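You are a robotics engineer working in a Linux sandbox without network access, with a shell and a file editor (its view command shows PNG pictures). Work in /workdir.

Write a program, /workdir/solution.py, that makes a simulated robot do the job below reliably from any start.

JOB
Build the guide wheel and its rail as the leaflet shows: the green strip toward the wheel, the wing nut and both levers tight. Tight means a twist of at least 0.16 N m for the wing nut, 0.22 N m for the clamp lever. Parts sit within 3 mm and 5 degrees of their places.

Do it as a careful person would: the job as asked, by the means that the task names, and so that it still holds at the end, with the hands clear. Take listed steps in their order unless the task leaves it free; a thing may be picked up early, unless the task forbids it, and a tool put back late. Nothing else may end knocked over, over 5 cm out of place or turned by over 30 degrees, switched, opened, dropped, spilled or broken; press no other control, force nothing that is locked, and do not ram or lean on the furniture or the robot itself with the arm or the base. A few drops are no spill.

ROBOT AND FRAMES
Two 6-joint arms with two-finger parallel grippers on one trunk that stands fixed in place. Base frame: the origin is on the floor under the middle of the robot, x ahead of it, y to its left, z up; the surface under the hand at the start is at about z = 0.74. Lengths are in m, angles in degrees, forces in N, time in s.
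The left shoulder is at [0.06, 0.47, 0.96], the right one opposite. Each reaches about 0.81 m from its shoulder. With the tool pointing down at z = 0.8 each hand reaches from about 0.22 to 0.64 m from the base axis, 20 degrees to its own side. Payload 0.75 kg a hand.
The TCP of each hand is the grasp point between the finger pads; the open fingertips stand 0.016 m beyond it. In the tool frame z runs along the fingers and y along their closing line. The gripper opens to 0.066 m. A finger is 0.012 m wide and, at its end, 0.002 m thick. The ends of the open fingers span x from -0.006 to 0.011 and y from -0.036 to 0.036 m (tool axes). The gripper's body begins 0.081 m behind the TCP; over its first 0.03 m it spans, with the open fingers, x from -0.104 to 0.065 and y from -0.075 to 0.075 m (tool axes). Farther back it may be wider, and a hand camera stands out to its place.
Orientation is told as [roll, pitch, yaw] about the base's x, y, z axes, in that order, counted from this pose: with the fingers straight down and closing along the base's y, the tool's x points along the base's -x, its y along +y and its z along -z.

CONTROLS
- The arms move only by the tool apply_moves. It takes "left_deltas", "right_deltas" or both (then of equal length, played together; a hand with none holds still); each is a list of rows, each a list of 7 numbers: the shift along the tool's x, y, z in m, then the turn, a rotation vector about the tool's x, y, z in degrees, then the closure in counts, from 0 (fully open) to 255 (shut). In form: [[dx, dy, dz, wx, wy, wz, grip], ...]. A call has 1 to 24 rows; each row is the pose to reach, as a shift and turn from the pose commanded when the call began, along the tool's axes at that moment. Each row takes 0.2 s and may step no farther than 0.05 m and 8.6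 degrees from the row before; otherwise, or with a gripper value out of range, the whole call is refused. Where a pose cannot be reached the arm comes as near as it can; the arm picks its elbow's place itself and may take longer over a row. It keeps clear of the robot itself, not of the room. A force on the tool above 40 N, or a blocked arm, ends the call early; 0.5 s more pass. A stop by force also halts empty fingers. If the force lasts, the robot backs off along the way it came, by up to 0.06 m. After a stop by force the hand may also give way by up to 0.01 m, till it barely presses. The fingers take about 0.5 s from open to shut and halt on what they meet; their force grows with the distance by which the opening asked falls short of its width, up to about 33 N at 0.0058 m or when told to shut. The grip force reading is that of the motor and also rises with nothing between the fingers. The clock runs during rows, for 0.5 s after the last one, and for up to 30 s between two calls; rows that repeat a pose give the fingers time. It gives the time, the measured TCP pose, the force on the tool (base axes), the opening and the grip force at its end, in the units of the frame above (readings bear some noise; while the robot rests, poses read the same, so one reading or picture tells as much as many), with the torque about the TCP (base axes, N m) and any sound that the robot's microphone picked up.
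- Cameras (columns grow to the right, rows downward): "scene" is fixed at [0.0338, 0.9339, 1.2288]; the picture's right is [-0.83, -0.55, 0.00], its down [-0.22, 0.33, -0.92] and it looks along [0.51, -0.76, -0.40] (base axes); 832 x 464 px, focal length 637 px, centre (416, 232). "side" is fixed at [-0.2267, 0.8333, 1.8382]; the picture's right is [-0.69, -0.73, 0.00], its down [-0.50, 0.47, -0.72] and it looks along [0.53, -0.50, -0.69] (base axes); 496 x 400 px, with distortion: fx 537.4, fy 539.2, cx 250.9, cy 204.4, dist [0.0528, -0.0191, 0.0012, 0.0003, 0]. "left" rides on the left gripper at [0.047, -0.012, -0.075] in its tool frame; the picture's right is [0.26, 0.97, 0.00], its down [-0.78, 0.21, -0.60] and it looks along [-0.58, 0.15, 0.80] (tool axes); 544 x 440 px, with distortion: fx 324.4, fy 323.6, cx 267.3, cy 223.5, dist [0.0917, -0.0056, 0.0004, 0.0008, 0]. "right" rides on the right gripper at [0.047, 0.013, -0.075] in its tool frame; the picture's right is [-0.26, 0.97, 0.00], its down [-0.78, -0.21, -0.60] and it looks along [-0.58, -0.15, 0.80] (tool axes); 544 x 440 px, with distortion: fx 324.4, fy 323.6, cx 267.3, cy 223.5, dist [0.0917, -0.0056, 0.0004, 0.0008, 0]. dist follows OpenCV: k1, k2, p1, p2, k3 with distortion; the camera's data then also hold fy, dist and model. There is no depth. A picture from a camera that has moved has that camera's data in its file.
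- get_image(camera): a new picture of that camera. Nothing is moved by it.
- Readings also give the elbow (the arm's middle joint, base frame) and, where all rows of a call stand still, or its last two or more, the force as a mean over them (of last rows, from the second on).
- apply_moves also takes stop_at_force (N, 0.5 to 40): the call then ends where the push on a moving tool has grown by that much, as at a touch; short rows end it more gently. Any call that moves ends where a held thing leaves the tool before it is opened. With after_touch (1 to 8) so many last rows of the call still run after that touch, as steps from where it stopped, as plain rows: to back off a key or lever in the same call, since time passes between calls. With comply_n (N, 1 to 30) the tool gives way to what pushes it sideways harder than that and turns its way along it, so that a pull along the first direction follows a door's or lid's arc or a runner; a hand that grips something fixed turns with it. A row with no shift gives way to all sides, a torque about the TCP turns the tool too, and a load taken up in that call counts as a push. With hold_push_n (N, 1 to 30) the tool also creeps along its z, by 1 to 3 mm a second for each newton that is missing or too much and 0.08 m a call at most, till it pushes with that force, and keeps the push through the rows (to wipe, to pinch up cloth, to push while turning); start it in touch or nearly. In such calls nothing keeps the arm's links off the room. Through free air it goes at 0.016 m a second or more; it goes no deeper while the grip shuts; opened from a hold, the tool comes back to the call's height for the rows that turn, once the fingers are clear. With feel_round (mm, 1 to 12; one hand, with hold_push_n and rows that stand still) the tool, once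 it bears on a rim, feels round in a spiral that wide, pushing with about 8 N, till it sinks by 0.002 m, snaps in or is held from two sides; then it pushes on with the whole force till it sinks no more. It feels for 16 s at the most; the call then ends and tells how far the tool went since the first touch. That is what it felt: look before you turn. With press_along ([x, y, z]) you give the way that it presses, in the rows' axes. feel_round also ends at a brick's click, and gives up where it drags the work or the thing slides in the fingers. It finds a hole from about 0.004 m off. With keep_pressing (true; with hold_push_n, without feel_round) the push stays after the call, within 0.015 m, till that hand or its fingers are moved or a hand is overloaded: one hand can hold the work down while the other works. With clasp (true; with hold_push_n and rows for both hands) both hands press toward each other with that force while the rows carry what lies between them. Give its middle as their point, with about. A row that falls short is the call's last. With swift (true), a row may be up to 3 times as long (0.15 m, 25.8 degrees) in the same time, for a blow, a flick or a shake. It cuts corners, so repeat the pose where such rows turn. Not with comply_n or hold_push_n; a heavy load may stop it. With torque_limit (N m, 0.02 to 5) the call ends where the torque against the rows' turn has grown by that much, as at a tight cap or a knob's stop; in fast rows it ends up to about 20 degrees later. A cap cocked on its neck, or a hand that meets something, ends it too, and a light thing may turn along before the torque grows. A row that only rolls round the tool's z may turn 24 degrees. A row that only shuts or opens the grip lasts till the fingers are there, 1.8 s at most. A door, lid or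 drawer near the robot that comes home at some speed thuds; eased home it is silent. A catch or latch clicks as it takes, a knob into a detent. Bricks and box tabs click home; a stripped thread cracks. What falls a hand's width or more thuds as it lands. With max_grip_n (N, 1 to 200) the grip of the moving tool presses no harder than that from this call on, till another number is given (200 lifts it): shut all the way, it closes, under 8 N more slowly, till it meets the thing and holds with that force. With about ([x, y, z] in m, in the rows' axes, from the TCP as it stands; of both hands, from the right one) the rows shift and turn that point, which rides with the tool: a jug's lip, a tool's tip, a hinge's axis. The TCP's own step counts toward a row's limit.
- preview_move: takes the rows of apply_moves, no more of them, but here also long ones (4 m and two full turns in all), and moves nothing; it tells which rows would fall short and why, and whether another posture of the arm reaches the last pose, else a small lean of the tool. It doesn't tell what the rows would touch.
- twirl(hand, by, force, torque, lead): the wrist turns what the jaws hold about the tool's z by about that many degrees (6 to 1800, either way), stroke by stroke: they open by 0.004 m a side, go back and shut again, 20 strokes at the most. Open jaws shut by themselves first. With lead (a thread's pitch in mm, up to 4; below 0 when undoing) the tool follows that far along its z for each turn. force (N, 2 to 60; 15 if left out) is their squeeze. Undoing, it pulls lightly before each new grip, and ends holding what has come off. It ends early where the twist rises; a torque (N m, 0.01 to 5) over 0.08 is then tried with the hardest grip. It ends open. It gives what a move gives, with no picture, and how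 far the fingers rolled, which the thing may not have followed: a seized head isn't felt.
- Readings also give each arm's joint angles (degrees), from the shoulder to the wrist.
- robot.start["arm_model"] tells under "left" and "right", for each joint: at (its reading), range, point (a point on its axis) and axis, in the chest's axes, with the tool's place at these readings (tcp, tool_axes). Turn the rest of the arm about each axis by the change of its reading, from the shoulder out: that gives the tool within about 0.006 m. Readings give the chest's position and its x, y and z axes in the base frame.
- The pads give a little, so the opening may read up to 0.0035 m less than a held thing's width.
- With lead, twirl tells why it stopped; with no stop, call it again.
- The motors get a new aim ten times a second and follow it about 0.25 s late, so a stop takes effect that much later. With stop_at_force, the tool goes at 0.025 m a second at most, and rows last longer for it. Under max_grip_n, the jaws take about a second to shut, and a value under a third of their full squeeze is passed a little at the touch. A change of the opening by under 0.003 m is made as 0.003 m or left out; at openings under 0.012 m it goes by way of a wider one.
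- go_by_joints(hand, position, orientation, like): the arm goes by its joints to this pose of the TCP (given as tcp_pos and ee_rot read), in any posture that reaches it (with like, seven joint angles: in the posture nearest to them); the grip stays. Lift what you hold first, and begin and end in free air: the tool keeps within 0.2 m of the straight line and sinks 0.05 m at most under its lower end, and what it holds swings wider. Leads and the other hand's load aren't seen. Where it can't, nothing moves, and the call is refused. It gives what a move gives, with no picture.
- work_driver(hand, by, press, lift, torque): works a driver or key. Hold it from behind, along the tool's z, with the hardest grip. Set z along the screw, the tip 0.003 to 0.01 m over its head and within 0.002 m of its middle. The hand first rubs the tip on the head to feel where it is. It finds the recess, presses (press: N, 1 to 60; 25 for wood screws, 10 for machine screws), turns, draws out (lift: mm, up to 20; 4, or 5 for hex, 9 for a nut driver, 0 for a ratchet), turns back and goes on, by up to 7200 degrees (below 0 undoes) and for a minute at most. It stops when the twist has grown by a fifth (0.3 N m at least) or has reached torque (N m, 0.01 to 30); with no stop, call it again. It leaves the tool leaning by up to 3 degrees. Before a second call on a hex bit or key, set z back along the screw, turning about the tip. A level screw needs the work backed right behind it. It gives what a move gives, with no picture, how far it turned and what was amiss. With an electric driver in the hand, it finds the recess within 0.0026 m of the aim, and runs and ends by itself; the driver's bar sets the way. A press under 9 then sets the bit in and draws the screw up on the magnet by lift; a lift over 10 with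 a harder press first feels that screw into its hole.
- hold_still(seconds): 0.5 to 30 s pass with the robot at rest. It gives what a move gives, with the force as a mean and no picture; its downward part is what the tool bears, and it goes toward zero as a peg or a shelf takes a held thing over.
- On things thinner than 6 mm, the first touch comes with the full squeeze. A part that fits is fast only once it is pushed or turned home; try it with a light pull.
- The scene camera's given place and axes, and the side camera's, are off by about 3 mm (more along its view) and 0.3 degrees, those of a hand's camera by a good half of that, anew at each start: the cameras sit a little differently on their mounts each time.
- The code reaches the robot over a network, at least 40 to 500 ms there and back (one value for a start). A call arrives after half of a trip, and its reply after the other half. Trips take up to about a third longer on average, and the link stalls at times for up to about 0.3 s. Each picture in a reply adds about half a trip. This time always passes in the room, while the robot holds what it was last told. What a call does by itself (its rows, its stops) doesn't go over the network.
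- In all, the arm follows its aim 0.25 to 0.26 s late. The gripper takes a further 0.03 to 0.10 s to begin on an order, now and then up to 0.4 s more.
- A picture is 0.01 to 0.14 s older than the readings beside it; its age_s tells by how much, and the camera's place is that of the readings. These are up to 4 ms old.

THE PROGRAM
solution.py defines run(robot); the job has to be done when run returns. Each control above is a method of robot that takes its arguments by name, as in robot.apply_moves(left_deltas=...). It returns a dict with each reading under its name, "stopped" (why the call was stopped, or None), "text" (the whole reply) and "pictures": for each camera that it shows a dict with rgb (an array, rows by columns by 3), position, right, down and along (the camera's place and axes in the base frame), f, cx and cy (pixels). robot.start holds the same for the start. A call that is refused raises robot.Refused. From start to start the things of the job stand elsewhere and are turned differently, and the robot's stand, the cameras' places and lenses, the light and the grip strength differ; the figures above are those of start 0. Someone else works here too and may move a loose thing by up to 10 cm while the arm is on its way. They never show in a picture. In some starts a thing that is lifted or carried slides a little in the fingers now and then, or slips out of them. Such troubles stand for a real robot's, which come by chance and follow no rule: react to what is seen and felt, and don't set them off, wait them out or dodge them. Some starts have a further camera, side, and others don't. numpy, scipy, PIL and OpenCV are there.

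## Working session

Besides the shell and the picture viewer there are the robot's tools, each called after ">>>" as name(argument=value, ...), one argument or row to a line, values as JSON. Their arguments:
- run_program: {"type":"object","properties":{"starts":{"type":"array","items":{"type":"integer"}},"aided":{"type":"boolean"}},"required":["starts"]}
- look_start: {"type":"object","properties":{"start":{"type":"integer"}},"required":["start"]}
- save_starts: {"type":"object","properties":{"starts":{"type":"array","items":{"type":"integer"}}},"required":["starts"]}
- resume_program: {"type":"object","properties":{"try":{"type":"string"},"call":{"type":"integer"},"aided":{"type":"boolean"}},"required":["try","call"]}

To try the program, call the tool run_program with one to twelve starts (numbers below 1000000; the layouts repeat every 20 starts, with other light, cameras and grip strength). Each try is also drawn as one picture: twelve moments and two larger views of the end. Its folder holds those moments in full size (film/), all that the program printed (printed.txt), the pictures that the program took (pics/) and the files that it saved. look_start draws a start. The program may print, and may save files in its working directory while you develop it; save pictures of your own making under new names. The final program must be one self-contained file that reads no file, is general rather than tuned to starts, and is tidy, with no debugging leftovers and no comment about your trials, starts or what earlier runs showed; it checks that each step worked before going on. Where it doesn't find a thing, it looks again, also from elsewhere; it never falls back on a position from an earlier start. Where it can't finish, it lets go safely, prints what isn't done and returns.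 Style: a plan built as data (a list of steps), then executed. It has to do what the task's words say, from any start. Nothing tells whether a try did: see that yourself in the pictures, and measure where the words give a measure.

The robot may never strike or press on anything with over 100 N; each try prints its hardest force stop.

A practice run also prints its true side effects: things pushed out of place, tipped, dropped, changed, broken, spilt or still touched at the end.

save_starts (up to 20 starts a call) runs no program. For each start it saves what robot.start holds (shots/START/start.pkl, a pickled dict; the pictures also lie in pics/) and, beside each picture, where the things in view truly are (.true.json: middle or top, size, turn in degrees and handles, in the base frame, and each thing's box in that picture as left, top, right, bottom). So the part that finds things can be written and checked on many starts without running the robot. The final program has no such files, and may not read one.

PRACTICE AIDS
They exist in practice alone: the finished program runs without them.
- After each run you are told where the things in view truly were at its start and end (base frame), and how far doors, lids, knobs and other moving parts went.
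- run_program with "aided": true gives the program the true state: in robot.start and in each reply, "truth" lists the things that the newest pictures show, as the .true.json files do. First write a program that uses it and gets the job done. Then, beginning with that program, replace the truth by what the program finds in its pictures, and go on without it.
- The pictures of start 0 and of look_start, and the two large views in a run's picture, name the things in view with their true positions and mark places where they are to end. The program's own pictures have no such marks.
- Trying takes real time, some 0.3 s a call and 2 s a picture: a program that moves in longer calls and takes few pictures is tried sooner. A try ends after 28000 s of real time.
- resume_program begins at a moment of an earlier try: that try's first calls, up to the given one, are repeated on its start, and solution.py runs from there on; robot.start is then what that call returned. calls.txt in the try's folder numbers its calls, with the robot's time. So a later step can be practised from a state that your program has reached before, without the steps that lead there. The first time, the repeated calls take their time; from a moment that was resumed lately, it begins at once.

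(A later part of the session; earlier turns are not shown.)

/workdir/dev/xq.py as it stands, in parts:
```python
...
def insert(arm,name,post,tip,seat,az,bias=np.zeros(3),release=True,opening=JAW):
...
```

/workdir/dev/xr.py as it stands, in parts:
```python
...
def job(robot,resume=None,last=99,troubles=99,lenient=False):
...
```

```bash
cd /workdir; cat > solution.py <<'E'
import sys; sys.path.insert(0,'/workdir/dev')
from xr import *
def run(robot): job(robot,troubles=5,lenient=True)
E
cat src/a_base.py src/b_arm.py
```

```text
"""Builds the guide wheel and its rail with two arms, guided by the hand cameras."""
import contextlib
import functools
import itertools
import re
from collections import namedtuple

import cv2
import numpy as np

MM = 1e-3
DEG = np.pi / 180
UP = np.array([0.0, 0.0, 1.0])
HANDS = ("left", "right")


class Trouble(Exception):
    """A step did not work out."""


class Halt(Trouble):
    """A move was stopped."""


# ---------------------------------------------------------------- poses

def rx(a):
    c, s = np.cos(a), np.sin(a)
    return np.array([[1, 0, 0], [0, c, -s], [0, s, c]])


def ry(a):
    c, s = np.cos(a), np.sin(a)
    return np.array([[c, 0, s], [0, 1, 0], [-s, 0, c]])


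def rz(a):
    c, s = np.cos(a), np.sin(a)
    return np.array([[c, -s, 0], [s, c, 0], [0, 0, 1]])


def rot(vector):
    return cv2.Rodrigues(np.array(vector, float))[0]


def rotvec(R):
    v = np.array([R[2, 1] - R[1, 2], R[0, 2] - R[2, 0], R[1, 0] - R[0, 1]]) / 2
    sine, cosine = np.linalg.norm(v), (np.trace(R) - 1) / 2
    if cosine < -0.9:
        return cv2.Rodrigues(np.ascontiguousarray(R))[0].ravel()
    return v * np.arctan2(sine, cosine) / max(sine, 1e-12)


def pose(p=(0, 0, 0), R=np.eye(3)):
    T = np.eye(4)
    T[:3, :3], T[:3, 3] = R, p
    return T


def inv(T):
    return pose(-T[:3, :3].T @ T[:3, 3], T[:3, :3].T)


def put(T, points):
    return np.asarray(points, float) @ T[:3, :3].T + T[:3, 3]


def moved(T, shift):
    T = np.array(T)
    T[..., :3, 3] += shift
    return T


def raised(T, height):
    return moved(T, UP * height)


def twisted(T, twist):
    """T turned about its own origin by twist[:3] and shifted by twist[3:], in base axes."""
    return pose(T[:3, 3] + twist[3:], rot(twist[:3]) @ T[:3, :3])


def twist_to(A, B):
    return np.r_[rotvec(B[:3, :3] @ A[:3, :3].T), B[:3, 3] - A[:3, 3]]


def between(start, goal, step, count=None):
    """Poses on the straight way from start to goal: so many, or else in steps no longer than the given one."""
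    twist = twist_to(start, goal)
    count = count or int(max(np.linalg.norm(twist[3:]) / step, np.linalg.norm(twist[:3]) / (6 * DEG))) + 1
    return [twisted(start, twist * (i + 1) / count) for i in range(count)]


def carried(lever):
    """Maps a twist about one point to the same twist about the point that lies lever from it."""
    M = np.eye(6)
    M[3:, :3] = np.cross(np.eye(3), lever).T
    return M


def unit(v):
    return np.asarray(v, float) / (np.linalg.norm(v, axis=-1, keepdims=True) + 1e-12)


def wrap(angle, period=2 * np.pi):
    return (angle + period / 2) % period - period / 2


def yaw_of(T):
    return np.arctan2(T[1, 0], T[0, 0])


def tilt_of(T):
    return np.arccos(np.clip(T[2, 2], -1, 1))


def spread(turn, shift):
    """Covariance of a twist from standard deviations in degrees and millimetres."""
    return np.diag(np.r_[np.ones(3) * turn * DEG, np.ones(3) * shift * MM] ** 2)


# ---------------------------------------------------------------- arm geometry

TOOL_DOWN = np.diag([-1.0, 1.0, -1.0])
FLANGE = np.array([[0, 0, 1.0], [0, 1, 0], [-1, 0, 0]])
UPPER_ARM, FOREARM, HAND = np.array([0.05955, 0, 0.3]), 0.3, 0.1997
REACH = 0.602
JOINT_LOW = np.array([-172, -101, -80, -172, 4, -172]) * DEG
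JOINT_HIGH = np.array([172, 69.8, 85, 172, 123, 172]) * DEG
JAW = 0.066
CAMERA_MOUNT = {"left": pose([0.04715, -0.01246, -0.0753], rot([-0.5447, -0.4193, 1.2642])),
                "right": pose([0.04715, 0.01246, -0.0753], rot([-0.4488, -0.5830, 1.7603]))}


def chain(shoulder, q):
    """Tool pose, joint axes and points on them."""
    R1 = rz(q[0])
    R2 = R1 @ ry(q[1])
    R3 = R2 @ ry(q[2])
    R5 = R3 @ rx(q[3]) @ ry(q[4])
    elbow = shoulder + R2 @ UPPER_ARM
    wrist = elbow + FOREARM * R3[:, 0]
    axes = np.array([UP, R1[:, 1], R1[:, 1], R3[:, 0], R5[:, 1], R5[:, 0]])
    points = np.array([shoulder, shoulder, elbow, wrist, wrist, wrist])
    return pose(wrist + HAND * R5[:, 0], R5 @ rx(q[5]) @ FLANGE), axes, points


def jacobian(axes, points, at):
    return np.vstack([axes.T, np.cross(axes, at - points).T])


def postures(shoulder, T, reach=REACH):
    """Joint angles, elbow up and wrist bent forward, for one tool pose or many; not a number if out of reach."""
    x, y, z = np.moveaxis(T[..., :3, 3] - HAND * T[..., :3, 2] - shoulder, -1, 0)
    out, upper = np.hypot(x, y), np.linalg.norm(UPPER_ARM)
    span = np.hypot(out, z)
    span = np.where((span > 0.12) & (span < reach), span, np.nan)
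    rise = np.arctan2(z, out) + np.arccos((upper ** 2 + span ** 2 - FOREARM ** 2) / (2 * upper * span))
    q0, q1 = np.arctan2(y, x), np.pi / 2 - rise - np.arctan2(UPPER_ARM[0], UPPER_ARM[2])
    dip = np.arctan2(upper * np.sin(rise) - z, out - upper * np.cos(rise))
    along = np.stack([np.cos(q0) * np.cos(dip), np.sin(q0) * np.cos(dip), -np.sin(dip)], -1)
    across = np.stack([-np.sin(q0), np.cos(q0), 0 * q0], -1)
    M = np.stack([along, across, np.cross(along, across)], -2) @ T[..., :3, :3] @ FLANGE.T
    q3, q4 = np.arctan2(M[..., 1, 0], -M[..., 2, 0]), np.arccos(np.clip(M[..., 0, 0], -1, 1))
    return np.stack([q0, q1, dip - q1, q3, q4, np.arctan2(M[..., 0, 1], M[..., 0, 2])], -1)


def weight_arms(axes, points, T):
    """Lever arms that the weights of upper arm, forearm and hand have about each joint."""
    down = np.cross(axes, UP)
    return np.c_[(down @ (points[2] - points[1])) * [1, 1, 0, 0, 0, 0],
                 (down @ (points[3] - points[2])) * [1, 1, 1, 0, 0, 0],
                 down @ (T[:3, 3] - points[3])]


def euler(R):
    M = R @ TOOL_DOWN
    return np.array([np.arctan2(M[2, 1], M[2, 2]), -np.arcsin(np.clip(M[2, 0], -1, 1)), np.arctan2(M[1, 0], M[0, 0])])


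def leaning(azimuth, lean):
    """Tool axes with the fingers closing level and pointing lean away from straight down, toward azimuth."""
    return rz(azimuth) @ ry(-lean) @ TOOL_DOWN
from a_base import *  # DEV


# ---------------------------------------------------------------- moving the arms

# Joint servos: degrees of sag per metre of lever arm, at rest, per N m of load, and their friction band.
SAG = np.array([[0, 0, 0], [-2.6, -2.3, -1.35], [0, -2.0, -0.45], [0, 0, -3.0], [0, 0, -1.05], [0, 0, 0]]) * DEG
SAG_AT_REST = np.array([0, 0.15, 0.12, 0, 0, 0]) * DEG
SOFTNESS = np.array([0.22, 0.35, 0.3, 1.4, 0.8, 1.0]) * DEG
BAND = np.array([0.1, 0.08, 0.3, 0.15, 0.22, 0.15]) * DEG
BAND_UNDER_LOAD = np.array([0, 1.27, 0.3, 0, 0, 0]) * DEG
STRETCHED, STRETCHED_PER_LOAD, STAGE = -48 * DEG, 4 * DEG, 6 * DEG
# What is unknown about an arm: joint zeros, flex under its own weight, and how its camera sits.
UNKNOWN = np.r_[[3 * DEG] * 6, [0.6 * DEG] * 4, [0.2 * DEG] * 3, [1.7 * MM] * 3]


class Arm:
    """One arm: its readings, its calibration, and commands that allow for sag and friction."""

    def __init__(self, rig, side):
        self.rig, self.side = rig, side
        self.sign = 1 if side == "left" else -1
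        start = rig.robot.start
        self.shoulder = np.add(start["chest position"], start["arm_model"][side]["point"][1])
        self.errors = np.zeros(len(UNKNOWN))
        self.way = np.zeros(6)
        self.trim = np.zeros(3)
        self.load = 0.0
        self.closure = 0
        self.grasp = self.thing = self.held = None
        self.read(start)
        self.aim = self.q.copy()
        self.command = chain(self.shoulder, self.q)[0]

    def read(self, reply):
        """Takes the readings in; the joint angles are refined with the finer pose readings."""
        side, flip = self.side, -self.sign
        a = np.radians(reply[side + "_joint angles"])
        coarse = np.array([flip * a[0], a[1], a[3] - np.pi / 2, flip * a[4], a[5], flip * a[6]])
        roll, pitch, yaw = np.radians(reply[side + "_ee_rot"])
        told = pose(reply[side + "_tcp_pos"], rz(yaw) @ ry(pitch) @ rx(roll) @ TOOL_DOWN)
        T, axes, points = chain(self.shoulder, coarse)
        weight = np.r_[[1 / 8e-4] * 3, [1e4] * 6, [1 / 6e-4] * 6]
        elbow = jacobian(axes, points, points[2])[3:] * [1, 1, 0, 0, 0, 0]
        A = np.vstack([jacobian(axes, points, T[:3, 3]), elbow, np.eye(6)])
        b = np.r_[twist_to(T, told), reply[side + "_elbow"] - points[2], np.zeros(6)]
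        self.q = coarse + np.linalg.lstsq(A * weight[:, None], b * weight, rcond=None)[0]
        self.opening = reply[side + "_grip_width"]
        self.force, self.torque = np.array(reply[side + "_force"]), np.array(reply[side + "_torque"])

    def error_terms(self, q):
        """Maps the first ten unknowns to joint errors."""
        T, axes, points = chain(self.shoulder, q)
        arms = weight_arms(axes, points, T).sum(1)
        return np.c_[np.eye(6), np.diag(arms)[:, 1:5]]

    def true_joints(self, q):
        return q + self.error_terms(q) @ self.errors[:10]

    def tool_at(self, q):
        return chain(self.shoulder, self.true_joints(q))[0]

    @property
    def tool(self):
        return self.tool_at(self.q)

    @property
    def holding(self):
        return self.thing is not None and self.opening > 0.4 * self.grasp.width

    @property
    def mount(self):
        return twisted(CAMERA_MOUNT[self.side], self.errors[10:])

    def camera_at(self, q):
        """Camera pose at joint readings q, and how it changes with the unknowns."""
        T, axes, points = chain(self.shoulder, self.true_joints(q))
        camera = T @ self.mount
        by_joints = jacobian(axes, points, camera[:3, 3])
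        return camera, np.c_[by_joints @ self.error_terms(q), np.kron(np.eye(2), T[:3, :3])], by_joints

    def joints_for(self, T):
        q = postures(self.shoulder, T, REACH + 3 * MM)
        if np.isfinite(q).all():
            q = q - self.error_terms(q) @ self.errors[:10]
            if np.maximum(q - JOINT_HIGH, JOINT_LOW - q).max() < 1.5 * DEG:
                return np.minimum(q, JOINT_HIGH)
        raise Trouble(f"the {self.side} arm cannot reach a pose")

    def lead(self, q, way):
        """The pose to command so that joints that travel the given way come to rest at q."""
        T, axes, points = chain(self.shoulder, q)
        arms = weight_arms(axes, points, T)
        borne = self.load * jacobian(axes, points, T[:3, 3])[5]
        band = BAND + BAND_UNDER_LOAD * np.abs(arms.sum(1))
        return q + (SAG * arms).sum(1) + SAG_AT_REST + SOFTNESS * borne + band * way

    def stretched(self, q):
        """Whether the arm is so far out that the friction of its joints may read as a force that stops it."""
        return q[2] < STRETCHED + STRETCHED_PER_LOAD * self.load

    def misled(self, stopped):
        return "force on the tool" in stopped and self.stretched(self.q)

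    def order(self, q):
        """Sends the arm to joint readings, and tells why it was stopped, if it was."""
        self.way, self.trim = np.sign(q - self.q), np.zeros(3)
        c = self.lead(q, self.way)
        T, flip = chain(self.shoulder, c)[0], -self.sign
        like = np.degrees([flip * c[0], c[1], 0, c[2] + np.pi / 2, flip * c[3], c[4], flip * c[5]])
        stopped = self.rig.call("go_by_joints", hand=self.side, position=T[:3, 3].tolist(),
                                orientation=np.degrees(euler(T[:3, :3])).tolist(), like=like.tolist())["stopped"]
        self.aim, self.command = (self.q.copy(), chain(self.shoulder, self.q)[0]) if stopped else (q.copy(), T)
        return stopped

    def go(self, goal):
        """Goes by the joints through free air, in short stages while the arm is stretched."""
        way = np.linspace(self.aim, goal, int(np.abs(goal - self.aim)[1:3].max() / STAGE) + 2)
        short = [self.stretched(a) or self.stretched(b) for a, b in itertools.pairwise(way)]
        for q in way[1:][np.logical_or(short, [*short[1:], True])]:
            stopped = self.order(q)
            if stopped and self.misled(stopped):
                # Friction reads least while shoulder and elbow both rise or both sink.
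                higher = np.r_[q[0], np.minimum(q, self.q)[1:3] - 1.5 * DEG, q[3:]]
                stopped = self.order(higher) or self.order(q)
            if stopped:
                self.order(self.q)
                raise Halt(stopped)

    def line(self, goal, step=20 * MM, count=None):
        """Poses on the straight way from the last aim to goal."""
        return between(self.tool_at(self.aim), goal, step, count)

    def commands(self, poses):
        """What to command for the tool to pass through poses."""
        path = [self.joints_for(T) for T in poses]
        out, last = [], self.q if len(path) == 1 else self.aim
        for q in path:
            travel = q - last
            self.way = np.where(np.abs(travel) > 0.02 * DEG, np.sign(travel), self.way)
            out.append(moved(chain(self.shoulder, self.lead(q, self.way))[0], self.trim))
            last = q
        self.aim = path[-1].copy()
        return out

    def rows(self, commands):
        base, self.command = inv(self.command), commands[-1]
        steps = [base @ T for T in commands]
        return [[*T[:3, 3].tolist(), *np.degrees(rotvec(T[:3, :3])).tolist(), self.closure] for T in steps]

    def play(self, poses):
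        self.rig.play({self: poses})

    def slide(self, goal, step=20 * MM):
        self.play(self.line(goal, step))

    def send(self, rows):
        self.rig.send({self: rows})

    def roll(self, angle, step=22 * DEG):
        """Turns the last joint alone."""
        count = int(abs(angle) / step) + 1
        self.command = self.command @ pose(R=rz(angle))
        self.aim[5] += angle
        self.send([[0, 0, 0, 0, 0, float(angle / DEG * (i + 1) / count), self.closure] for i in range(count)])

    def push(self, point, direction):
        """The force with which a point of the tool presses along a direction, judged by how far it trails its aim."""
        T, axes, points = chain(self.shoulder, self.q)
        levers = direction @ jacobian(axes, points, put(T, point))[3:]
        return levers @ (self.aim - self.q) / (levers ** 2 @ SOFTNESS)

    def allow_for(self, goal, point):
        """Allows from now on for what a point of the tool has missed its goal by."""
        self.trim = self.trim + 0.7 * np.clip(put(goal, point) - put(self.tool, point), -5 * MM, 5 * MM)

    def creep(self, goal, point, step=4 * MM):
        self.slide(goal, step)
        self.allow_for(goal, point)

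    def settle(self, goal, point, tolerance):
        for _ in range(4):
            self.creep(goal, point)
            if np.linalg.norm(put(goal, point) - put(self.tool, point)) < tolerance:
                return True
        return False

    def feel_round(self):
        """Presses down lightly and seeks the hole under a held part."""
        self.rig.call("apply_moves", **{self.side + "_deltas": self.rows([self.command] * 3)}, hold_push_n=3,
                      feel_round=4, press_along=(-self.command[2, :3]).tolist())
        self.go(self.q)

    def jaws(self, opening):
        self.closure = int(round(255 * np.clip(1 - opening / JAW, 0, 1)))
        self.send(self.rows([self.command] * 3))


class Rig:
    """The robot's controls, with both arms kept up to date."""

    def __init__(self, robot):
        self.robot = robot
        self.arms = {side: Arm(self, side) for side in HANDS}

    def call(self, control, **arguments):
        try:
            reply = getattr(self.robot, control)(**arguments)
        except self.robot.Refused as refusal:
            raise Trouble(f"{control} was refused: {refusal}") from None
        if "left_tcp_pos" in reply:
            for arm in self.arms.values():
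                arm.read(reply)
        return reply

    def send(self, rows):
        """Plays rows for one or both arms; if they are stopped, the arms stay where they have got to."""
        if stopped := self.call("apply_moves", **{arm.side + "_deltas": rows[arm] for arm in rows})["stopped"]:
            for arm in rows:
                arm.order(arm.q)
            raise Halt(stopped)

    def play(self, paths):
        """Takes the tools of one or both arms through equally many poses."""
        done = 0
        while done < max(map(len, paths.values())):
            try:
                self.send({arm: arm.rows(arm.commands(path[done:done + 24])) for arm, path in paths.items()})
                done += 24
            except Halt as halt:
                if not any(arm.misled(str(halt)) for arm in paths):
                    raise
                done += int((re.findall(r"row (\d+)", str(halt)) or [1])[0])
                for arm, path in paths.items():
                    arm.go(arm.joints_for(path[:done][-1]))
```

```bash
cd /workdir; cat src/j_handling.py src/h_cell.py
```

```text
from i_survey import *  # DEV


# ---------------------------------------------------------------- taking, laying and threading parts

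STRIDE = 12 * MM
PRESS = 8 * MM
HOME = 2.5 * MM
MIDDLE = np.zeros(3)
# The strip in front of the plate, which both hands reach.
FRONT = [Prism(rectangle(-200, -70, -260, 260), 0, 1)]
TRIES = np.array([[0, 0, 0], [0, 0, 0], [1, 1, 0], [-1, -1, 0], [1, -1, 0], [-1, 1, 0], [0, 0, 0]]) * 1.3 * MM
SLIDES = [pose(PAD + UP * out * MM, ry(swing * DEG)) @ pose(-PAD) for out in (0, 5) for swing in (0, -9, 9, -18, 18)]


class Handler(Surveyor):
    """Takes parts up, lays them down and threads them on posts."""

    def check_lying(self, arm, thing):
        """Makes sure of a loose part's pose from close by."""
        doubt = spread(4 if thing.kind == "lever" else [0.3, 0.3, 5], [4, 4, 1.5])
        fit = self.fit(self.look(arm), thing, thing.pose, doubt, 10)
        if fit.score < 0.3:
            raise Trouble(f"the {thing.kind} is not where it was")
        thing.pose = fit.pose

    def check_hold(self, arm):
        """Makes sure of how a part sits in the fingers, in which it may have slid."""
        shot, thing = self.look(arm), arm.thing
        if not arm.holding:
            raise Trouble(f"the {thing.kind} has slipped out")
        axes = carried(put(arm.tool @ arm.held, MIDDLE) - put(arm.tool, PAD)) @ np.kron(np.eye(2), arm.tool[:3, :3])
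        doubt = axes @ spread([1.5, 3, 1.5], [2, 0.7, 2]) @ axes.T
        fits = [self.fit(shot, thing, arm.tool @ slide @ arm.held, doubt, 6) for slide in SLIDES]
        fit = max(fits, key=lambda fit: fit.support * (1.12 if fit is fits[0] else 1))
        self.note_fit("hold", shot, arm.thing, arm.tool @ arm.held, fit, fits)  # DEV
        if fit.score < 0.28:
            raise Trouble(f"the {thing.kind} is not seen well in the fingers")
        arm.held = inv(arm.tool) @ fit.pose
        slide = arm.held @ arm.grasp.hold
        if np.linalg.norm(rotvec(slide[:3, :3])) > 16 * DEG or np.linalg.norm(put(slide, PAD) - PAD) > 9 * MM:
            raise Trouble(f"the {thing.kind} has slid too far in the fingers")

    def check_post(self, arm, thing, place, heights):
        """Looks for a part on its post near some heights over its seat, and returns how far it is from being seated."""
        shot = self.look(arm)
        turns = np.arange(0, {"nut": 180, "lever": 360}.get(thing.kind, 1), 30) * DEG
        guesses = [pose(self.room.over(place.post, place.seat + height), rz(yaw_of(thing.pose) + turn))
                   for height in heights for turn in turns]
        doubt = spread([3, 3, 20], [3, 3, 3]) if thing.kind == "tyre" else spread([0.3, 0.3, 20], [1, 1, 3])
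        fits = [self.fit(shot, thing, guess, doubt, 8) for guess in guesses]
        fit = max(fits, key=lambda fit: fit.support)
        self.note_fit("post", shot, thing, guesses[0], fit, fits)  # DEV
        if fit.score < 0.3:
            raise Trouble(f"the {thing.kind} is not seen on its post")
        off = fit.pose[:3, 3] - self.room.over(place.post, place.seat)
        if thing.kind == "tyre":
            thing.pose = fit.pose
            return max(abs(off[2]) + 0.035 * tilt_of(fit.pose), 0.8 * np.hypot(*off[:2]))
        thing.pose = pose(self.room.over(place.post, place.seat + off[2]), rz(yaw_of(fit.pose)))
        return abs(off[2])

    def come_to(self, arm, thing, grasp):
        """Sets the open fingers round a part."""
        self.check_lying(arm, thing)
        arm.grasp = grasp
        arm.jaws(grasp.opening)
        arm.creep(approach(thing.pose @ grasp.hold)[1], PAD, 15 * MM)
        self.check_lying(arm, thing)
        tool = thing.pose @ grasp.hold
        arm.creep(raised(tool, 7 * MM), PAD)
        if not arm.settle(tool, PAD, 2.5 * MM):
            raise Trouble(f"the fingers do not get round the {thing.kind}")

    def shut(self, arm, thing):
        arm.jaws(0)
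        if not -4.5 * MM < arm.opening - arm.grasp.width < 3.5 * MM:
            raise Trouble(f"the fingers do not hold the {thing.kind} as they should")
        arm.thing, arm.held = thing, inv(arm.tool) @ thing.pose
        arm.held[1, 3] -= put(arm.held @ arm.grasp.hold, PAD)[1]

    def lift(self, arm):
        """Lifts a held part straight up till it is clear of the bench and of any post that it is on."""
        T = arm.tool @ arm.held
        to_tips = put(self.room.plate, list(POSTS.values())) - T[:3, 3]
        rise = max([self.room.plate[2, 3] + 30 * MM - put(T, arm.thing.skin)[:, 2].min(),
                    *(z + HOVER for x, y, z in to_tips if np.hypot(x, y) < 0.01)])
        if rise > 3 * MM:
            arm.slide(raised(arm.tool, rise), 8 * MM)

    def take(self, thing, move):
        arm, grasp = move.arm, move.grasp
        for T in [thing.pose] if move.goal is None else [move.goal, thing.pose]:
            self.glance(arm, put(T @ inv(thing.pose), thing.middle))
        self.in_work, self.bound_for, self.room.fresh = thing, None, False
        self.call_up(arm, approach(thing.pose @ grasp.hold)[0])
        self.come_to(arm, thing, grasp)
        self.shut(arm, thing)
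        arm.load = WEIGHTS.get(thing.kind, 0)
        self.lift(arm)
        self.check_hold(arm)

    def release(self, arm):
        """Eases off, lets go and backs away."""
        arm.load, tool = 0, arm.tool
        arm.go(arm.q)
        if arm.thing:
            arm.thing.pose = tool @ arm.held
        arm.jaws(arm.grasp.loose)
        arm.thing = arm.grasp = None
        for T in approach(tool)[1::-1]:
            arm.go(arm.joints_for(T))
        arm.jaws(JAW)

    def lay(self, arm, goal):
        thing, self.bound_for = arm.thing, None
        self.travel(arm, raised(goal, 30 * MM) @ arm.grasp.hold)
        with contextlib.suppress(Trouble):
            self.check_hold(arm)
        tool = goal @ inv(arm.held)
        if follow(arm, approach(tool)) == np.inf:
            tool = goal @ arm.grasp.hold
        lowest = min(put(tool @ arm.held, thing.skin)[:, 2].min(), put(tool, FINGER_SKIN)[:, 2].min() - 2 * MM)
        tool = raised(tool, self.room.plate[2, 3] - lowest)
        arm.creep(raised(tool, 8 * MM), PAD, 8 * MM)
        arm.slide(raised(tool, -1 * MM), 3 * MM)
        self.release(arm)
        thing.pose = moved(goal, (thing.middle - put(goal @ inv(thing.pose), thing.middle)) * [1, 1, 0])
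        self.check_lying(arm, thing)

    def shift(self, thing, move):
        self.take(thing, move)
        self.lay(move.arm, move.goal)

    def in_front(self, T, thing):
        return Solids([(FRONT, self.room.plate)]).gap(put(T, thing.skin)) < 0.01

    def lay_aside(self, thing, onward=None):
        """Moves a part to a side of the bench, if it can be so that it goes on easily from there."""
        planner = Planner(self.room, self.arms, thing)
        spots = [T for T in planner.spots()
                 if not self.in_front(T, thing) and np.linalg.norm(T[:3, 3] - thing.pose[:3, 3]) > 0.1]
        move = onward and planner.staging(spots, onward)[1] or planner.staging(spots)[1]
        if not move:
            raise Trouble(f"the {thing.kind} cannot be laid aside")
        self.shift(thing, move)

    def make_room(self, things, plan):
        """Lays aside a neighbour without which there would be a plan for one of the things."""
        for thing, other in itertools.product(things, self.room.loose()):
            near = self.in_front(other.pose, other) or np.linalg.norm(other.middle - thing.middle) < 0.25
            if other is not thing and near and plan(Planner(self.room, self.arms, thing, [other])):
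                return self.lay_aside(other)
        raise Trouble(f"there is no way to move the {things[0].kind}")

    def fetch(self, place):
        """Takes a part up so that it can go on its post, laying it down on the way where need be."""
        for _ in range(4):
            if not (things := self.room.loose(place.kind)):
                raise Trouble(f"no {place.kind} is found")
            plans = [(*Planner(self.room, self.arms, thing).next_move(place), thing) for thing in things]
            cost, move, thing = min(plans, key=lambda plan: plan[0])
            self.note_plan(place, cost, move)  # DEV
            if move is None:
                self.make_room(things, lambda planner: planner.next_move(place)[1])
            elif move.goal is None:
                self.take(thing, move)
                return move.arm
            else:
                self.shift(thing, move)
        raise Trouble(f"the {place.kind} cannot be taken so that it fits")

    def heights(self, holes, seated):
        """How far a held part is over its seated pose. holes tells for each hand the point that it answers for."""
        return {arm: (put(arm.tool @ arm.held, hole) - put(seated, hole))[2] for arm, hole in holes.items()}

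    def bring(self, holes, goal, count=2):
        self.rig.play({arm: arm.line(goal @ inv(arm.held), count=count) for arm in holes})

    def check_holds(self, holes):
        for arm in holes:
            self.check_hold(arm)

    def sink(self, holes, seated, height, enough):
        """Lowers a held part toward a height, and feels round for the hole wherever it stays higher than enough."""
        self.bring(holes, raised(seated, height), 3)
        for arm in holes:
            if self.heights(holes, seated)[arm] > enough:
                arm.feel_round()
        return max(self.heights(holes, seated).values()) <= enough

    def enter(self, holes, seated, tip):
        """Gets a part that is held over its posts onto their tips."""
        for aside in TRIES:
            self.check_holds(holes)
            for above in (14 * MM, 8 * MM, 3 * MM):
                goal = moved(seated, aside + UP * (tip + above))
                self.bring(holes, goal)
                for arm, hole in holes.items():
                    arm.allow_for(goal @ inv(arm.held), put(arm.held, hole))
            if self.sink(holes, moved(seated, aside), tip - PRESS, tip - 2.2 * MM):
                return
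            self.bring(holes, raised(seated, tip + HOVER), 8)
        raise Trouble("a part does not go onto its post")

    def lower(self, holes, seated):
        """Takes a part down its posts to its seat."""
        setbacks = 0
        while (height := max(self.heights(holes, seated).values())) > HOME:
            if not self.sink(holes, seated, max(height - STRIDE, -5 * MM), max(height - 6 * MM, HOME)):
                setbacks += 1
                if setbacks > 4:
                    raise Trouble("a part does not go down its post")
                self.bring(holes, raised(seated, max(self.heights(holes, seated).values()) + 4 * MM))
                self.check_holds(holes)

    def offer(self, arm, place):
        """Carries a part over its post; returns its seated pose and the height of the post's tip over that."""
        seated = Planner(self.room, self.arms, arm.thing).fitting(arm, place, arm.grasp)[1]
        if seated is None:
            raise Trouble(f"the {place.kind} cannot be brought to its post")
        tip, self.bound_for = POSTS[place.post][2] - place.seat, place
        self.travel(arm, raised(seated, tip + HOVER) @ arm.grasp.hold)
        return seated, tip

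    def thread(self, place):
        """Puts a part on its post and sees that it sits on its seat."""
        if self.room.at(place):
            return
        arm = self.fetch(place)
        thing = arm.thing
        seated, tip = self.offer(arm, place)
        self.enter({arm: MIDDLE}, seated, tip)
        self.lower({arm: MIDDLE}, seated)
        self.release(arm)
        if self.check_post(arm, thing, place, [0]) > HOME:
            raise Trouble(f"the {thing.kind} does not sit on its seat")
        thing.place = place
from g_planner import *  # DEV


# ---------------------------------------------------------------- moving about the bench

PARK = np.array([0.3, 0.45, 1.0])
PASSING = 20 * MM
SWEEP = np.array([0.7, 0.7, 0.5, 0.2, 0.25, 0.1])
SHOULDER = np.eye(6)[1]
LIFTS = sorted(itertools.product(np.array([0, 7, 15, 28]) * DEG, repeat=2), key=sum)


def bearing(arm, point):
    return np.arctan2(*(point - arm.shoulder)[1::-1])


class Cell:
    """The robot at its bench: it moves the arms clear of things, and looks."""

    def __init__(self, robot):
        self.rig = Rig(robot)
        self.arms = self.rig.arms
        scene = Shot(robot.start["pictures"]["scene"])
        plate = plate_guess(scene)[1]
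        self.room = Room(plate, leaflet_guess(scene, plate)[1])
        self.calibration = Calibration(self.arms, plate)
        self.in_work = self.bound_for = None

    def nearest_arm(self, point):
        return min(self.arms.values(), key=lambda arm: np.linalg.norm(point - arm.shoulder))

    def look(self, arm):
        self.rig.call("hold_still", seconds=0.5)
        shot = Shot(self.rig.call("get_image", camera=arm.side)["pictures"][arm.side], arm.camera_at(arm.q)[0])
        shot.hide_fingers(arm.tool, arm.opening)
        return shot

    def leeway(self, arm, corners):
        """By how much the hand and its load clear things, beyond what is asked, on a way through joint readings."""
        points, margins = hand_skin(arm.side, arm.opening)
        if arm.thing:
            carried_points = put(arm.held, arm.thing.skin)
            points, margins = np.vstack([points, carried_points]), np.r_[margins, 0 * carried_points[:, 0]]
        tools = np.array([arm.tool_at(q) for a, b in itertools.pairwise(corners)
                          for q in np.linspace(a, b, int(np.linalg.norm(SWEEP * (b - a)) / 0.02) + 2)])
        solids = Solids(self.room.contents(arm.thing))
        gaps = np.array([self.room.clearance((points, margins), T, solids, PASSING) for T in tools])
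        gone = np.r_[0, np.cumsum(np.linalg.norm(np.diff(tools[:, :3, 3], axis=0), axis=1))]
        asked = np.minimum(PASSING, np.minimum(gaps[0] + 0.2 * gone, gaps[-1] + 0.2 * (gone[-1] - gone)))
        return (gaps - asked).min() + 2 * MM

    def travel(self, arm, goal):
        """Goes to a tool pose by the joints, with the shoulder raised on the way as far as it takes."""
        q = arm.joints_for(goal)
        ways = [[arm.aim, arm.aim - first * SHOULDER, q - last * SHOULDER, q] for first, last in LIFTS]
        shortfall, way = cheapest([(0, way) for way in ways], lambda way: max(-self.leeway(arm, way), 0), 0.8 * PASSING)
        if way is None:
            raise Trouble(f"the {arm.side} arm has no free way")
        for a, b in itertools.pairwise(way):
            for q in np.linspace(a, b, int(np.ceil(np.abs(b - a).max() / (75 * DEG))) + 1)[1:]:
                arm.go(q)

    def park(self, arm):
        place = pose(PARK * [1, arm.sign, 1], TOOL_DOWN)
        if np.abs(twist_to(arm.tool, place)[3:]).max() > 0.05:
            self.travel(arm, place)

    def call_up(self, arm, goal):
        """Sends one arm to a tool pose, with the other one out of its way."""
        for other in self.arms.values():
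            if other is not arm:
                self.park(other)
        self.travel(arm, goal)
```

```bash
cd /workdir; cat src/k_rail.py src/l_screws.py src/m_job.py
```

```text
from j_handling import *  # DEV


# ---------------------------------------------------------------- the rail

RAIL_SEAT, LEVER_SEAT = 52 * MM, 68 * MM
RAIL_TIP = POSTS["left"][2] - RAIL_SEAT
ACROSS = rz(np.pi / 2)
RAIL_SEATED = pose([POSTS["left"][0], 0, RAIL_SEAT], ACROSS)
RAIL_READY = pose([-0.135, 0, 0], ACROSS)


def end_grasp(arm, lean):
    """A pinch near the arm's own end of the rail, with the fingers leaning toward its middle."""
    hold = pose([arm.sign * 133 * MM, 4.3 * MM, 0]) @ pinch(13.5, 90 + 90 * arm.sign, lean)
    return Grasp(hold, 35 * MM, 56 * MM, 45 * MM, ((lean - 25) / 15) ** 2, "end")


def entry(roll):
    """The height over its seat that the rail gets down to while it is rolled."""
    return max(RAIL_TIP - 2.5 * MM - (9.2 * np.cos(roll) - 8.2) * MM / (np.sin(roll) + 1e-9), 0)


class RailFitter(Handler):
    """Lays the rail ready in front of the wheel, and lifts it onto the studs with both hands."""

    def clear_way(self):
        """Lays aside the loose levers that are in the rail's way, or that it would shut in."""
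        plate = self.room.plate
        ahead = [(SHAPES["rail"], plate @ RAIL_SEATED),
                 *[(SHAPES["sleeve"], pose(self.room.over(side, 10 * MM))) for side in HANDS]]
        for lever in self.room.loose("lever"):
            now, later = (Planner(self.room, self.arms, lever, self.room.loose(), solids) for solids in ((), ahead))
            if self.in_front(lever.pose, lever) or later.takings().min() > now.takings().min() + 3:
                place = Place("lever", self.nearest_arm(lever.middle).side, LEVER_SEAT)
                self.lay_aside(lever, lambda T: later.onward(T, place))

    def rail_way(self, lying, goal):
        """The rail's poses from where it lies, over the wheel, to above the studs."""
        over = [pose(put(self.room.plate, [x, 0, 0.165]), goal[:3, :3]) for x in (-0.06, 0.06)]
        corners = [raised(lying, 30 * MM), raised(lying, 0.14), *over, raised(goal, RAIL_TIP + HOVER)]
        return np.array([T for a, b in itertools.pairwise(corners) for T in between(a, b, 12 * MM)])

    def rail_plan(self, planner, lying):
        """Grasps and goal: where the studs are far off, the rail is rolled toward the robot as far as need be."""
        for roll in np.arange(0, 27, 1.5) * DEG:
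            goal = self.room.plate @ RAIL_SEATED @ pose(R=rx(-roll))
            way = np.array([lying, *self.rail_way(lying, goal), raised(goal, entry(roll))])
            grasps = {arm: cheapest([(grasp.cost + follow(arm, way @ grasp.hold), grasp)
                                     for grasp in (end_grasp(arm, lean) for lean in range(20, 56, 5))],
                                    lambda grasp: planner.crowding(arm, approach(lying @ grasp.hold), grasp.opening,
                                                                   planner.solids))[1]
                      for arm in self.arms.values()}
            if all(grasps.values()):
                return grasps, goal
        return None

    def rail_move(self, planner):
        """A move that lays the rail where both hands can take it, with the green strip toward the robot."""
        for y in (0, -0.03, 0.03, -0.06, 0.06):
            goal = moved(self.room.plate @ RAIL_READY, [0, y, 0])
            if planner.solids.gap(put(goal, planner.thing.skin)) > 0.01 and self.rail_plan(planner, goal):
                if move := planner.staging([goal])[1]:
                    return move
        return None

    def ready_rail(self, rail):
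        """Gets the rail to lie ready, and returns the plan for going on with both hands."""
        for _ in range(4):
            planner = Planner(self.room, self.arms, rail)
            off = np.abs(twist_to(self.room.plate @ RAIL_READY, rail.pose))
            if off[:3].max() < 12 * DEG and off[3:].max() < 0.07 and (plan := self.rail_plan(planner, rail.pose)):
                return plan
            if move := self.rail_move(planner):
                self.shift(rail, move)
            else:
                self.make_room([rail], self.rail_move)
        raise Trouble("the rail cannot be laid ready")

    def take_rail(self, rail, grasps):
        self.in_work, self.bound_for, seen = rail, None, {}
        for arm, grasp in grasps.items():
            self.travel(arm, approach(rail.pose @ grasp.hold)[0])
        for arm, grasp in grasps.items():
            self.come_to(arm, rail, grasp)
            seen[arm] = rail.pose
        for arm in grasps:
            rail.pose = seen[arm]
            self.shut(arm, rail)
            arm.load = WEIGHTS["rail"] / 2
        self.rig.play({arm: between(arm.tool, raised(arm.tool, 30 * MM), 0, 4) for arm in grasps})
        for arm in grasps:
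            self.check_hold(arm)

    def check_holds(self, holes):
        """Two hands on the rail have to agree on where it is lengthwise."""
        super().check_holds(holes)
        poses = {arm: arm.tool @ arm.held for arm in holes}
        middle = np.mean([T[:3, 3] for T in poses.values()], 0)
        for arm, T in poses.items():
            arm.held = arm.held @ pose([put(inv(T), middle)[0], 0, 0])

    def seat_rail(self, goal, seated):
        """Gets the rail onto both studs and down them; a hand that cannot follow it down lets go."""
        holes = {arm: np.array([arm.sign * HOLE, 0, 0]) for arm in self.arms.values()}
        self.enter(holes, goal, RAIL_TIP)
        level = np.array([raised(seated, RAIL_TIP - PRESS), seated])
        for arm in self.arms.values():
            if follow(arm, level @ arm.grasp.hold) == np.inf:
                self.release(arm)
                del holes[arm]
        if holes:
            self.bring(holes, level[0], 4)
            self.lower(holes, seated)
        for arm in holes:
            self.release(arm)

    def check_rail(self, rail, arms):
        """Sees that the ends of the rail lie on their sleeves."""
        seated = self.room.plate @ RAIL_SEATED
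        for arm in arms:
            fit = self.fit(self.look(arm), rail, seated, spread([3, 1, 0.3], [1, 1, 3]), 8)
            hole = [arm.sign * HOLE, 0, 0]
            if fit.score < 0.4 or np.abs(put(fit.pose, hole) - put(seated, hole)).max() > 3.5 * MM:
                raise Trouble("the rail does not lie on its sleeves")
        rail.pose = seated

    def fit_rail(self, place):
        if self.room.at(place):
            return
        if not self.room.loose("rail"):
            raise Trouble("the rail is not found")
        rail, = self.room.loose("rail")
        self.clear_way()
        grasps, goal = self.ready_rail(rail)
        self.trail = np.array([rail.pose, *self.rail_way(rail.pose, goal)])
        self.take_rail(rail, grasps)
        self.rig.play({arm: self.trail[1:] @ inv(arm.held) for arm in grasps})
        self.bound_for = place
        self.seat_rail(goal, self.room.plate @ RAIL_SEATED)
        self.check_rail(rail, grasps)
        rail.place = place

    def take_rail_back(self, arms):
        """Lays the rail down where it was taken, going back the way that it came."""
        now, self.bound_for = arms[0].tool @ arms[0].held, None
        trail = self.trail[np.linalg.norm(self.trail[:, :3, 3] - now[:3, 3], axis=1).argmin()::-1]
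        way = np.array([T for a, b in itertools.pairwise([now, *trail]) for T in between(a, b, 13 * MM)])
        self.rig.play({arm: way @ inv(arm.held) for arm in arms})
        for arm in arms:
            self.release(arm)
from k_rail import *  # DEV


# ---------------------------------------------------------------- the wing nut and the levers

PITCH = 1.25 * MM
FORK_OPENING = 33 * MM
FORK_START, FORK_END = -105 * DEG, 160 * DEG
NUT_RUBS, NUT_TIGHT = 0.2, 0.8
HANDLE_HEIGHT = 38.5 * MM
CRANK_STEP = 20 * DEG
LEVER_RUBS, LEVER_TIGHT = 0.28, 0.65
Crank = namedtuple("Crank", "radius lean depth")
CRANKS = [(((46 - radius) / 10) ** 2 + (lean / 30) ** 2 + (10 - depth) / 3, Crank(radius * MM, lean * DEG, depth * MM))
          for radius in range(31, 50, 3) for lean in range(15, 61, 3) for depth in range(10, -6, -3)]


def fingertip(crank):
    """The point between the shut fingers that is kept level with a lever's handle."""
    return np.array([3.5 * MM, 0, 15.9 * MM - crank.depth])


class ScrewFitter(RailFitter):
    """Starts the nut and the levers on their threads, runs them down and tightens them."""

    def start_thread(self, place):
        """Sets a part on its post, turns it a little, and lets go once a light pull does not lift it."""
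        if self.room.at(place):
            return
        arm = self.fetch(place)
        thing, holes = arm.thing, {arm: MIDDLE}
        seated, tip = self.offer(arm, place)
        turned = seated @ pose(R=rz(-SWING))
        for _ in range(3):
            self.enter(holes, seated, tip)
            arm.play(between(raised(seated, tip - PRESS), raised(turned, tip - PRESS), 0, 8) @ inv(arm.held))
            height = self.heights(holes, seated)[arm]
            self.bring(holes, raised(turned, height + 10 * MM), 4)
            if self.heights(holes, seated)[arm] < height + 3 * MM:
                self.release(arm)
                self.check_post(arm, thing, place, [height])
                thing.place = place
                return
            self.bring(holes, raised(turned, tip + HOVER), 4)
            arm.play(between(raised(turned, tip + HOVER), raised(seated, tip + HOVER), 0, 8) @ inv(arm.held))
        raise Trouble(f"the {thing.kind} does not take its thread")

    def check_screw(self, arm, thing):
        """Sees how far a part on its thread is turned, and returns its height over its seat."""
        height = thing.pose[2, 3] - self.room.over(thing.place.post, thing.place.seat)[2]
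        return self.check_post(arm, thing, thing.place, [height])

    def turn_nut(self, place):
        """Turns the wing nut by half turns, with the half open fingers as a fork on its wings."""
        nut = self.room.at(place)
        arm = self.nearest_arm(nut.pose[:3, 3])
        azimuth = bearing(arm, nut.pose[:3, 3])

        def fork(lean):
            return backed(pose(nut.pose[:3, 3] + UP * 6 * MM, leaning(azimuth, lean)), 16 * MM)

        lean = min(np.arange(10, 36, 2) * DEG, key=lambda lean: follow(arm, [fork(lean)]) + (lean / (10 * DEG)) ** 2)
        self.call_up(arm, backed(fork(lean), 30 * MM))
        self.check_screw(arm, nut)
        arm.creep(backed(fork(lean), 8 * MM), PAD)
        for _ in range(24):
            arm.settle(fork(lean), PAD, 2 * MM)
            left = self.check_screw(arm, nut)
            rest = arm.aim[5]
            arm.roll(FORK_START + (azimuth - yaw_of(nut.pose) - FORK_START) % np.pi)
            arm.jaws(FORK_OPENING)
            twist = 0
            while arm.aim[5] - rest < FORK_END - DEG and twist < NUT_TIGHT:
                step = 3 * DEG if twist > NUT_RUBS else np.pi if left > 2.5 * MM else 15 * DEG
                arm.roll(min(step, rest + FORK_END - arm.aim[5]))
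                twist = -arm.torque @ arm.tool[:3, 2]
            arm.roll(-15 * DEG)
            arm.jaws(JAW)
            arm.roll(rest - arm.aim[5])
            if twist >= NUT_TIGHT:
                break
        arm.slide(backed(fork(lean), 30 * MM))
        if twist < NUT_TIGHT or self.check_screw(arm, nut) > HOME:
            raise Trouble("the wing nut does not get tight on its seat")

    def crank_pose(self, arm, lever, crank, angle):
        point = lever.pose[:3, 3] + rz(angle) @ [crank.radius, 0, HANDLE_HEIGHT]
        return pose(point, leaning(bearing(arm, lever.pose[:3, 3]), crank.lean)) @ pose(-fingertip(crank))

    def best_crank(self, arm, lever, angle):
        """How the shut fingers best stand beside a lever, at an angle round it."""
        planner = Planner(self.room, self.arms, lever)
        solids = Solids([*planner.others, (lever.shape[:2], raised(lever.pose, 2 * MM))])
        tools = [self.crank_pose(arm, lever, crank, angle) for _, crank in CRANKS]
        costs = follow(arm, [tools]) + [cost for cost, _ in CRANKS]
        i = cheapest(zip(costs, range(len(tools))), lambda i: planner.crowding(arm, [tools[i]], 0, solids) / 2)[1]
        if i is None:
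            raise Trouble("the fingers cannot get round a lever")
        return CRANKS[i][1]

    def crank_round(self, arm, lever):
        """Pushes a lever's handle clockwise with the shut fingers, for a turn or two; tells whether it got tight."""
        angle = yaw_of(lever.pose) + 2.5 * CRANK_STEP
        cranks = [self.best_crank(arm, lever, angle - i * CRANK_STEP) for i in range(18)]
        start = self.crank_pose(arm, lever, cranks[0], angle)
        self.travel(arm, raised(start, 30 * MM))
        arm.jaws(0)
        for above in (20 * MM, 8 * MM, 0):
            arm.creep(raised(start, above), fingertip(cranks[0]))
        gone, twist = 0, 0
        while gone < 2.1 * 2 * np.pi and twist < LEVER_TIGHT:
            gone += CRANK_STEP / 4 if twist > LEVER_RUBS else CRANK_STEP
            index, part = divmod(gone / CRANK_STEP + 1e-6, 1)
            crank = Crank(*np.array([cranks[int(index + i) % 18] for i in (0, 1)]).T @ [1 - part, part])
            goal = raised(self.crank_pose(arm, lever, crank, angle - gone), -PITCH * gone / (2 * np.pi))
            try:
                arm.send(arm.rows(arm.commands(arm.line(goal, 8 * MM))))
            except Halt:
                twist = LEVER_TIGHT
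            outward = (put(arm.tool, fingertip(crank)) - lever.pose[:3, 3]) * [1, 1, 0]
            if twist < LEVER_TIGHT:
                twist = arm.push(fingertip(crank), np.cross(unit(outward), UP)) * np.linalg.norm(outward)
            if twist > LEVER_RUBS:
                arm.trim = arm.trim - 0.5 * unit(outward) * max(np.linalg.norm(outward) - crank.radius - 2 * MM, 0)
            self.note(arm, lever, crank, angle - gone, outward, twist)  # DEV
        arm.slide(self.crank_pose(arm, lever, crank, np.arctan2(outward[1], outward[0]) + CRANK_STEP / 2), 8 * MM)
        arm.slide(raised(arm.tool, 30 * MM), 10 * MM)
        arm.jaws(JAW)
        return twist >= LEVER_TIGHT

    def turn_lever(self, place):
        lever, arm, tight = self.room.at(place), self.arms[place.post], False
        for _ in range(8):
            self.face(arm, lever.pose[:3, 3] + UP * 25 * MM, 0.17, 15, lowest=0)
            if self.check_screw(arm, lever) < HOME and tight:
                return
            tight = self.crank_round(arm, lever)
        raise Trouble("a lever does not get tight on its seat")
from l_screws import *  # DEV


# ---------------------------------------------------------------- the job

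ATTEMPTS = 6


class Fitter(ScrewFitter):
    """Does the steps of the job, and gets things back in order when one goes wrong."""

    def put_down(self, arm):
        """Lays a held part on a free spot, or else where it was taken."""
        self.lift(arm)
        planner = Planner(self.room, self.arms, arm.thing)
        ways = [(approach(T @ arm.grasp.hold), T) for T in planner.spots()]
        way = cheapest([(follow(arm, way[0], arm.load), way) for way in ways],
                       lambda way: planner.crowding(arm, way[0], arm.grasp.loose, planner.solids))[1]
        self.lay(arm, way[1] if way else arm.thing.pose)

    def free_hands(self):
        """Gets the empty hands away from the work, and puts down what is held."""
        for arm in self.arms.values():
            if arm.grasp and not arm.holding:
                self.release(arm)
            elif arm.closure and not arm.grasp:
                arm.slide(backed(arm.tool, 30 * MM), 10 * MM)
                arm.jaws(JAW)
        holders = [arm for arm in self.arms.values() if arm.holding]
        if holders and holders[0].grasp.family == "end":
            self.take_rail_back(holders)
        elif holders:
            self.put_down(holders[0])

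    def find_on_post(self, thing, place):
        """Looks for a part that was let go of at its place; it counts as fitted if it is seen on its seat."""
        if thing.kind == "rail":
            for arm in self.arms.values():
                self.park(arm)
                self.face(arm, self.room.over(arm.side, LEVER_SEAT), 0.2, 20, lowest=0)
                self.check_rail(thing, [arm])
        else:
            arm = self.nearest_arm(self.room.over(place.post, 0))
            tip = POSTS[place.post][2] - place.seat
            self.face(arm, self.room.over(place.post, place.seat + 20 * MM), 0.22, 20, lowest=0)
            off = self.check_post(arm, thing, place, [tip - 5 * MM] if thing.kind in THREADED else np.arange(0, tip, 5 * MM))
            if off > HOME and thing.kind not in THREADED:
                return self.room.gain(thing)
        self.room.gain(thing)
        thing.place = place

    def recover(self):
        """Frees the hands, and finds out where the part in work has got to."""
        self.free_hands()
        thing = self.in_work
        if thing and not thing.place:
            self.room.lose(thing)
            if self.bound_for:
                with contextlib.suppress(Trouble):
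                    return self.find_on_post(thing, self.bound_for)
            self.relocate(thing)
        elif self.room.missing and self.room.things:
            self.survey()

    def attempt(self, step):
        """Tries a step till it has worked, and tells whether it has."""
        for tried in range(ATTEMPTS):
            try:
                if tried:
                    self.recover()
                step.action(self, *step.places)
                return True
            except (Trouble, ValueError) as trouble:
                print(f"{step.title}: {trouble}")
                self.note_trouble(step, trouble)  # DEV
        return False

    def stand_clear(self):
        self.free_hands()
        for arm in self.arms.values():
            self.park(arm)


Step = namedtuple("Step", "title action places", defaults=[()])
WHEEL = [Place(kind, "axle", seat * MM)
         for kind, seat in (("bush", 24), ("disc", 38), ("tyre", 41.3), ("hub", 57), ("bearing", 88), ("spacer", 104))]
NUT = Place("nut", "axle", 117 * MM)
PLAN = [
    Step("calibrate the arms on the base plate", Fitter.calibrate),
    Step("find the parts", Fitter.survey),
    *[Step(f"put the {place.kind} on the axle", Fitter.thread, [place]) for place in WHEEL],
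    Step("start the wing nut on the axle", Fitter.start_thread, [NUT]),
    Step("tighten the wing nut", Fitter.turn_nut, [NUT]),
    Step("make way for the rail", Fitter.clear_way),
    *[Step(f"put a sleeve on the {side} stud", Fitter.thread, [Place("sleeve", side, 10 * MM)]) for side in HANDS],
    Step("put the rail on the studs", Fitter.fit_rail, [Place("rail", "left", RAIL_SEAT)]),
    *[Step(f"{verb} the {side} lever", action, [Place("lever", side, LEVER_SEAT)])
      for side in HANDS for verb, action in (("start", Fitter.start_thread), ("tighten", Fitter.turn_lever))],
    Step("take the hands away", Fitter.stand_clear),
]


def run(robot):
    fitter = Fitter(robot)
    for number, step in enumerate(PLAN):
        if not fitter.attempt(step):
            fitter.attempt(PLAN[-1])
            print("Not done:", "; ".join(step.title for step in PLAN[number:-1]))
            return
    print("The guide wheel and its rail are built.")
```

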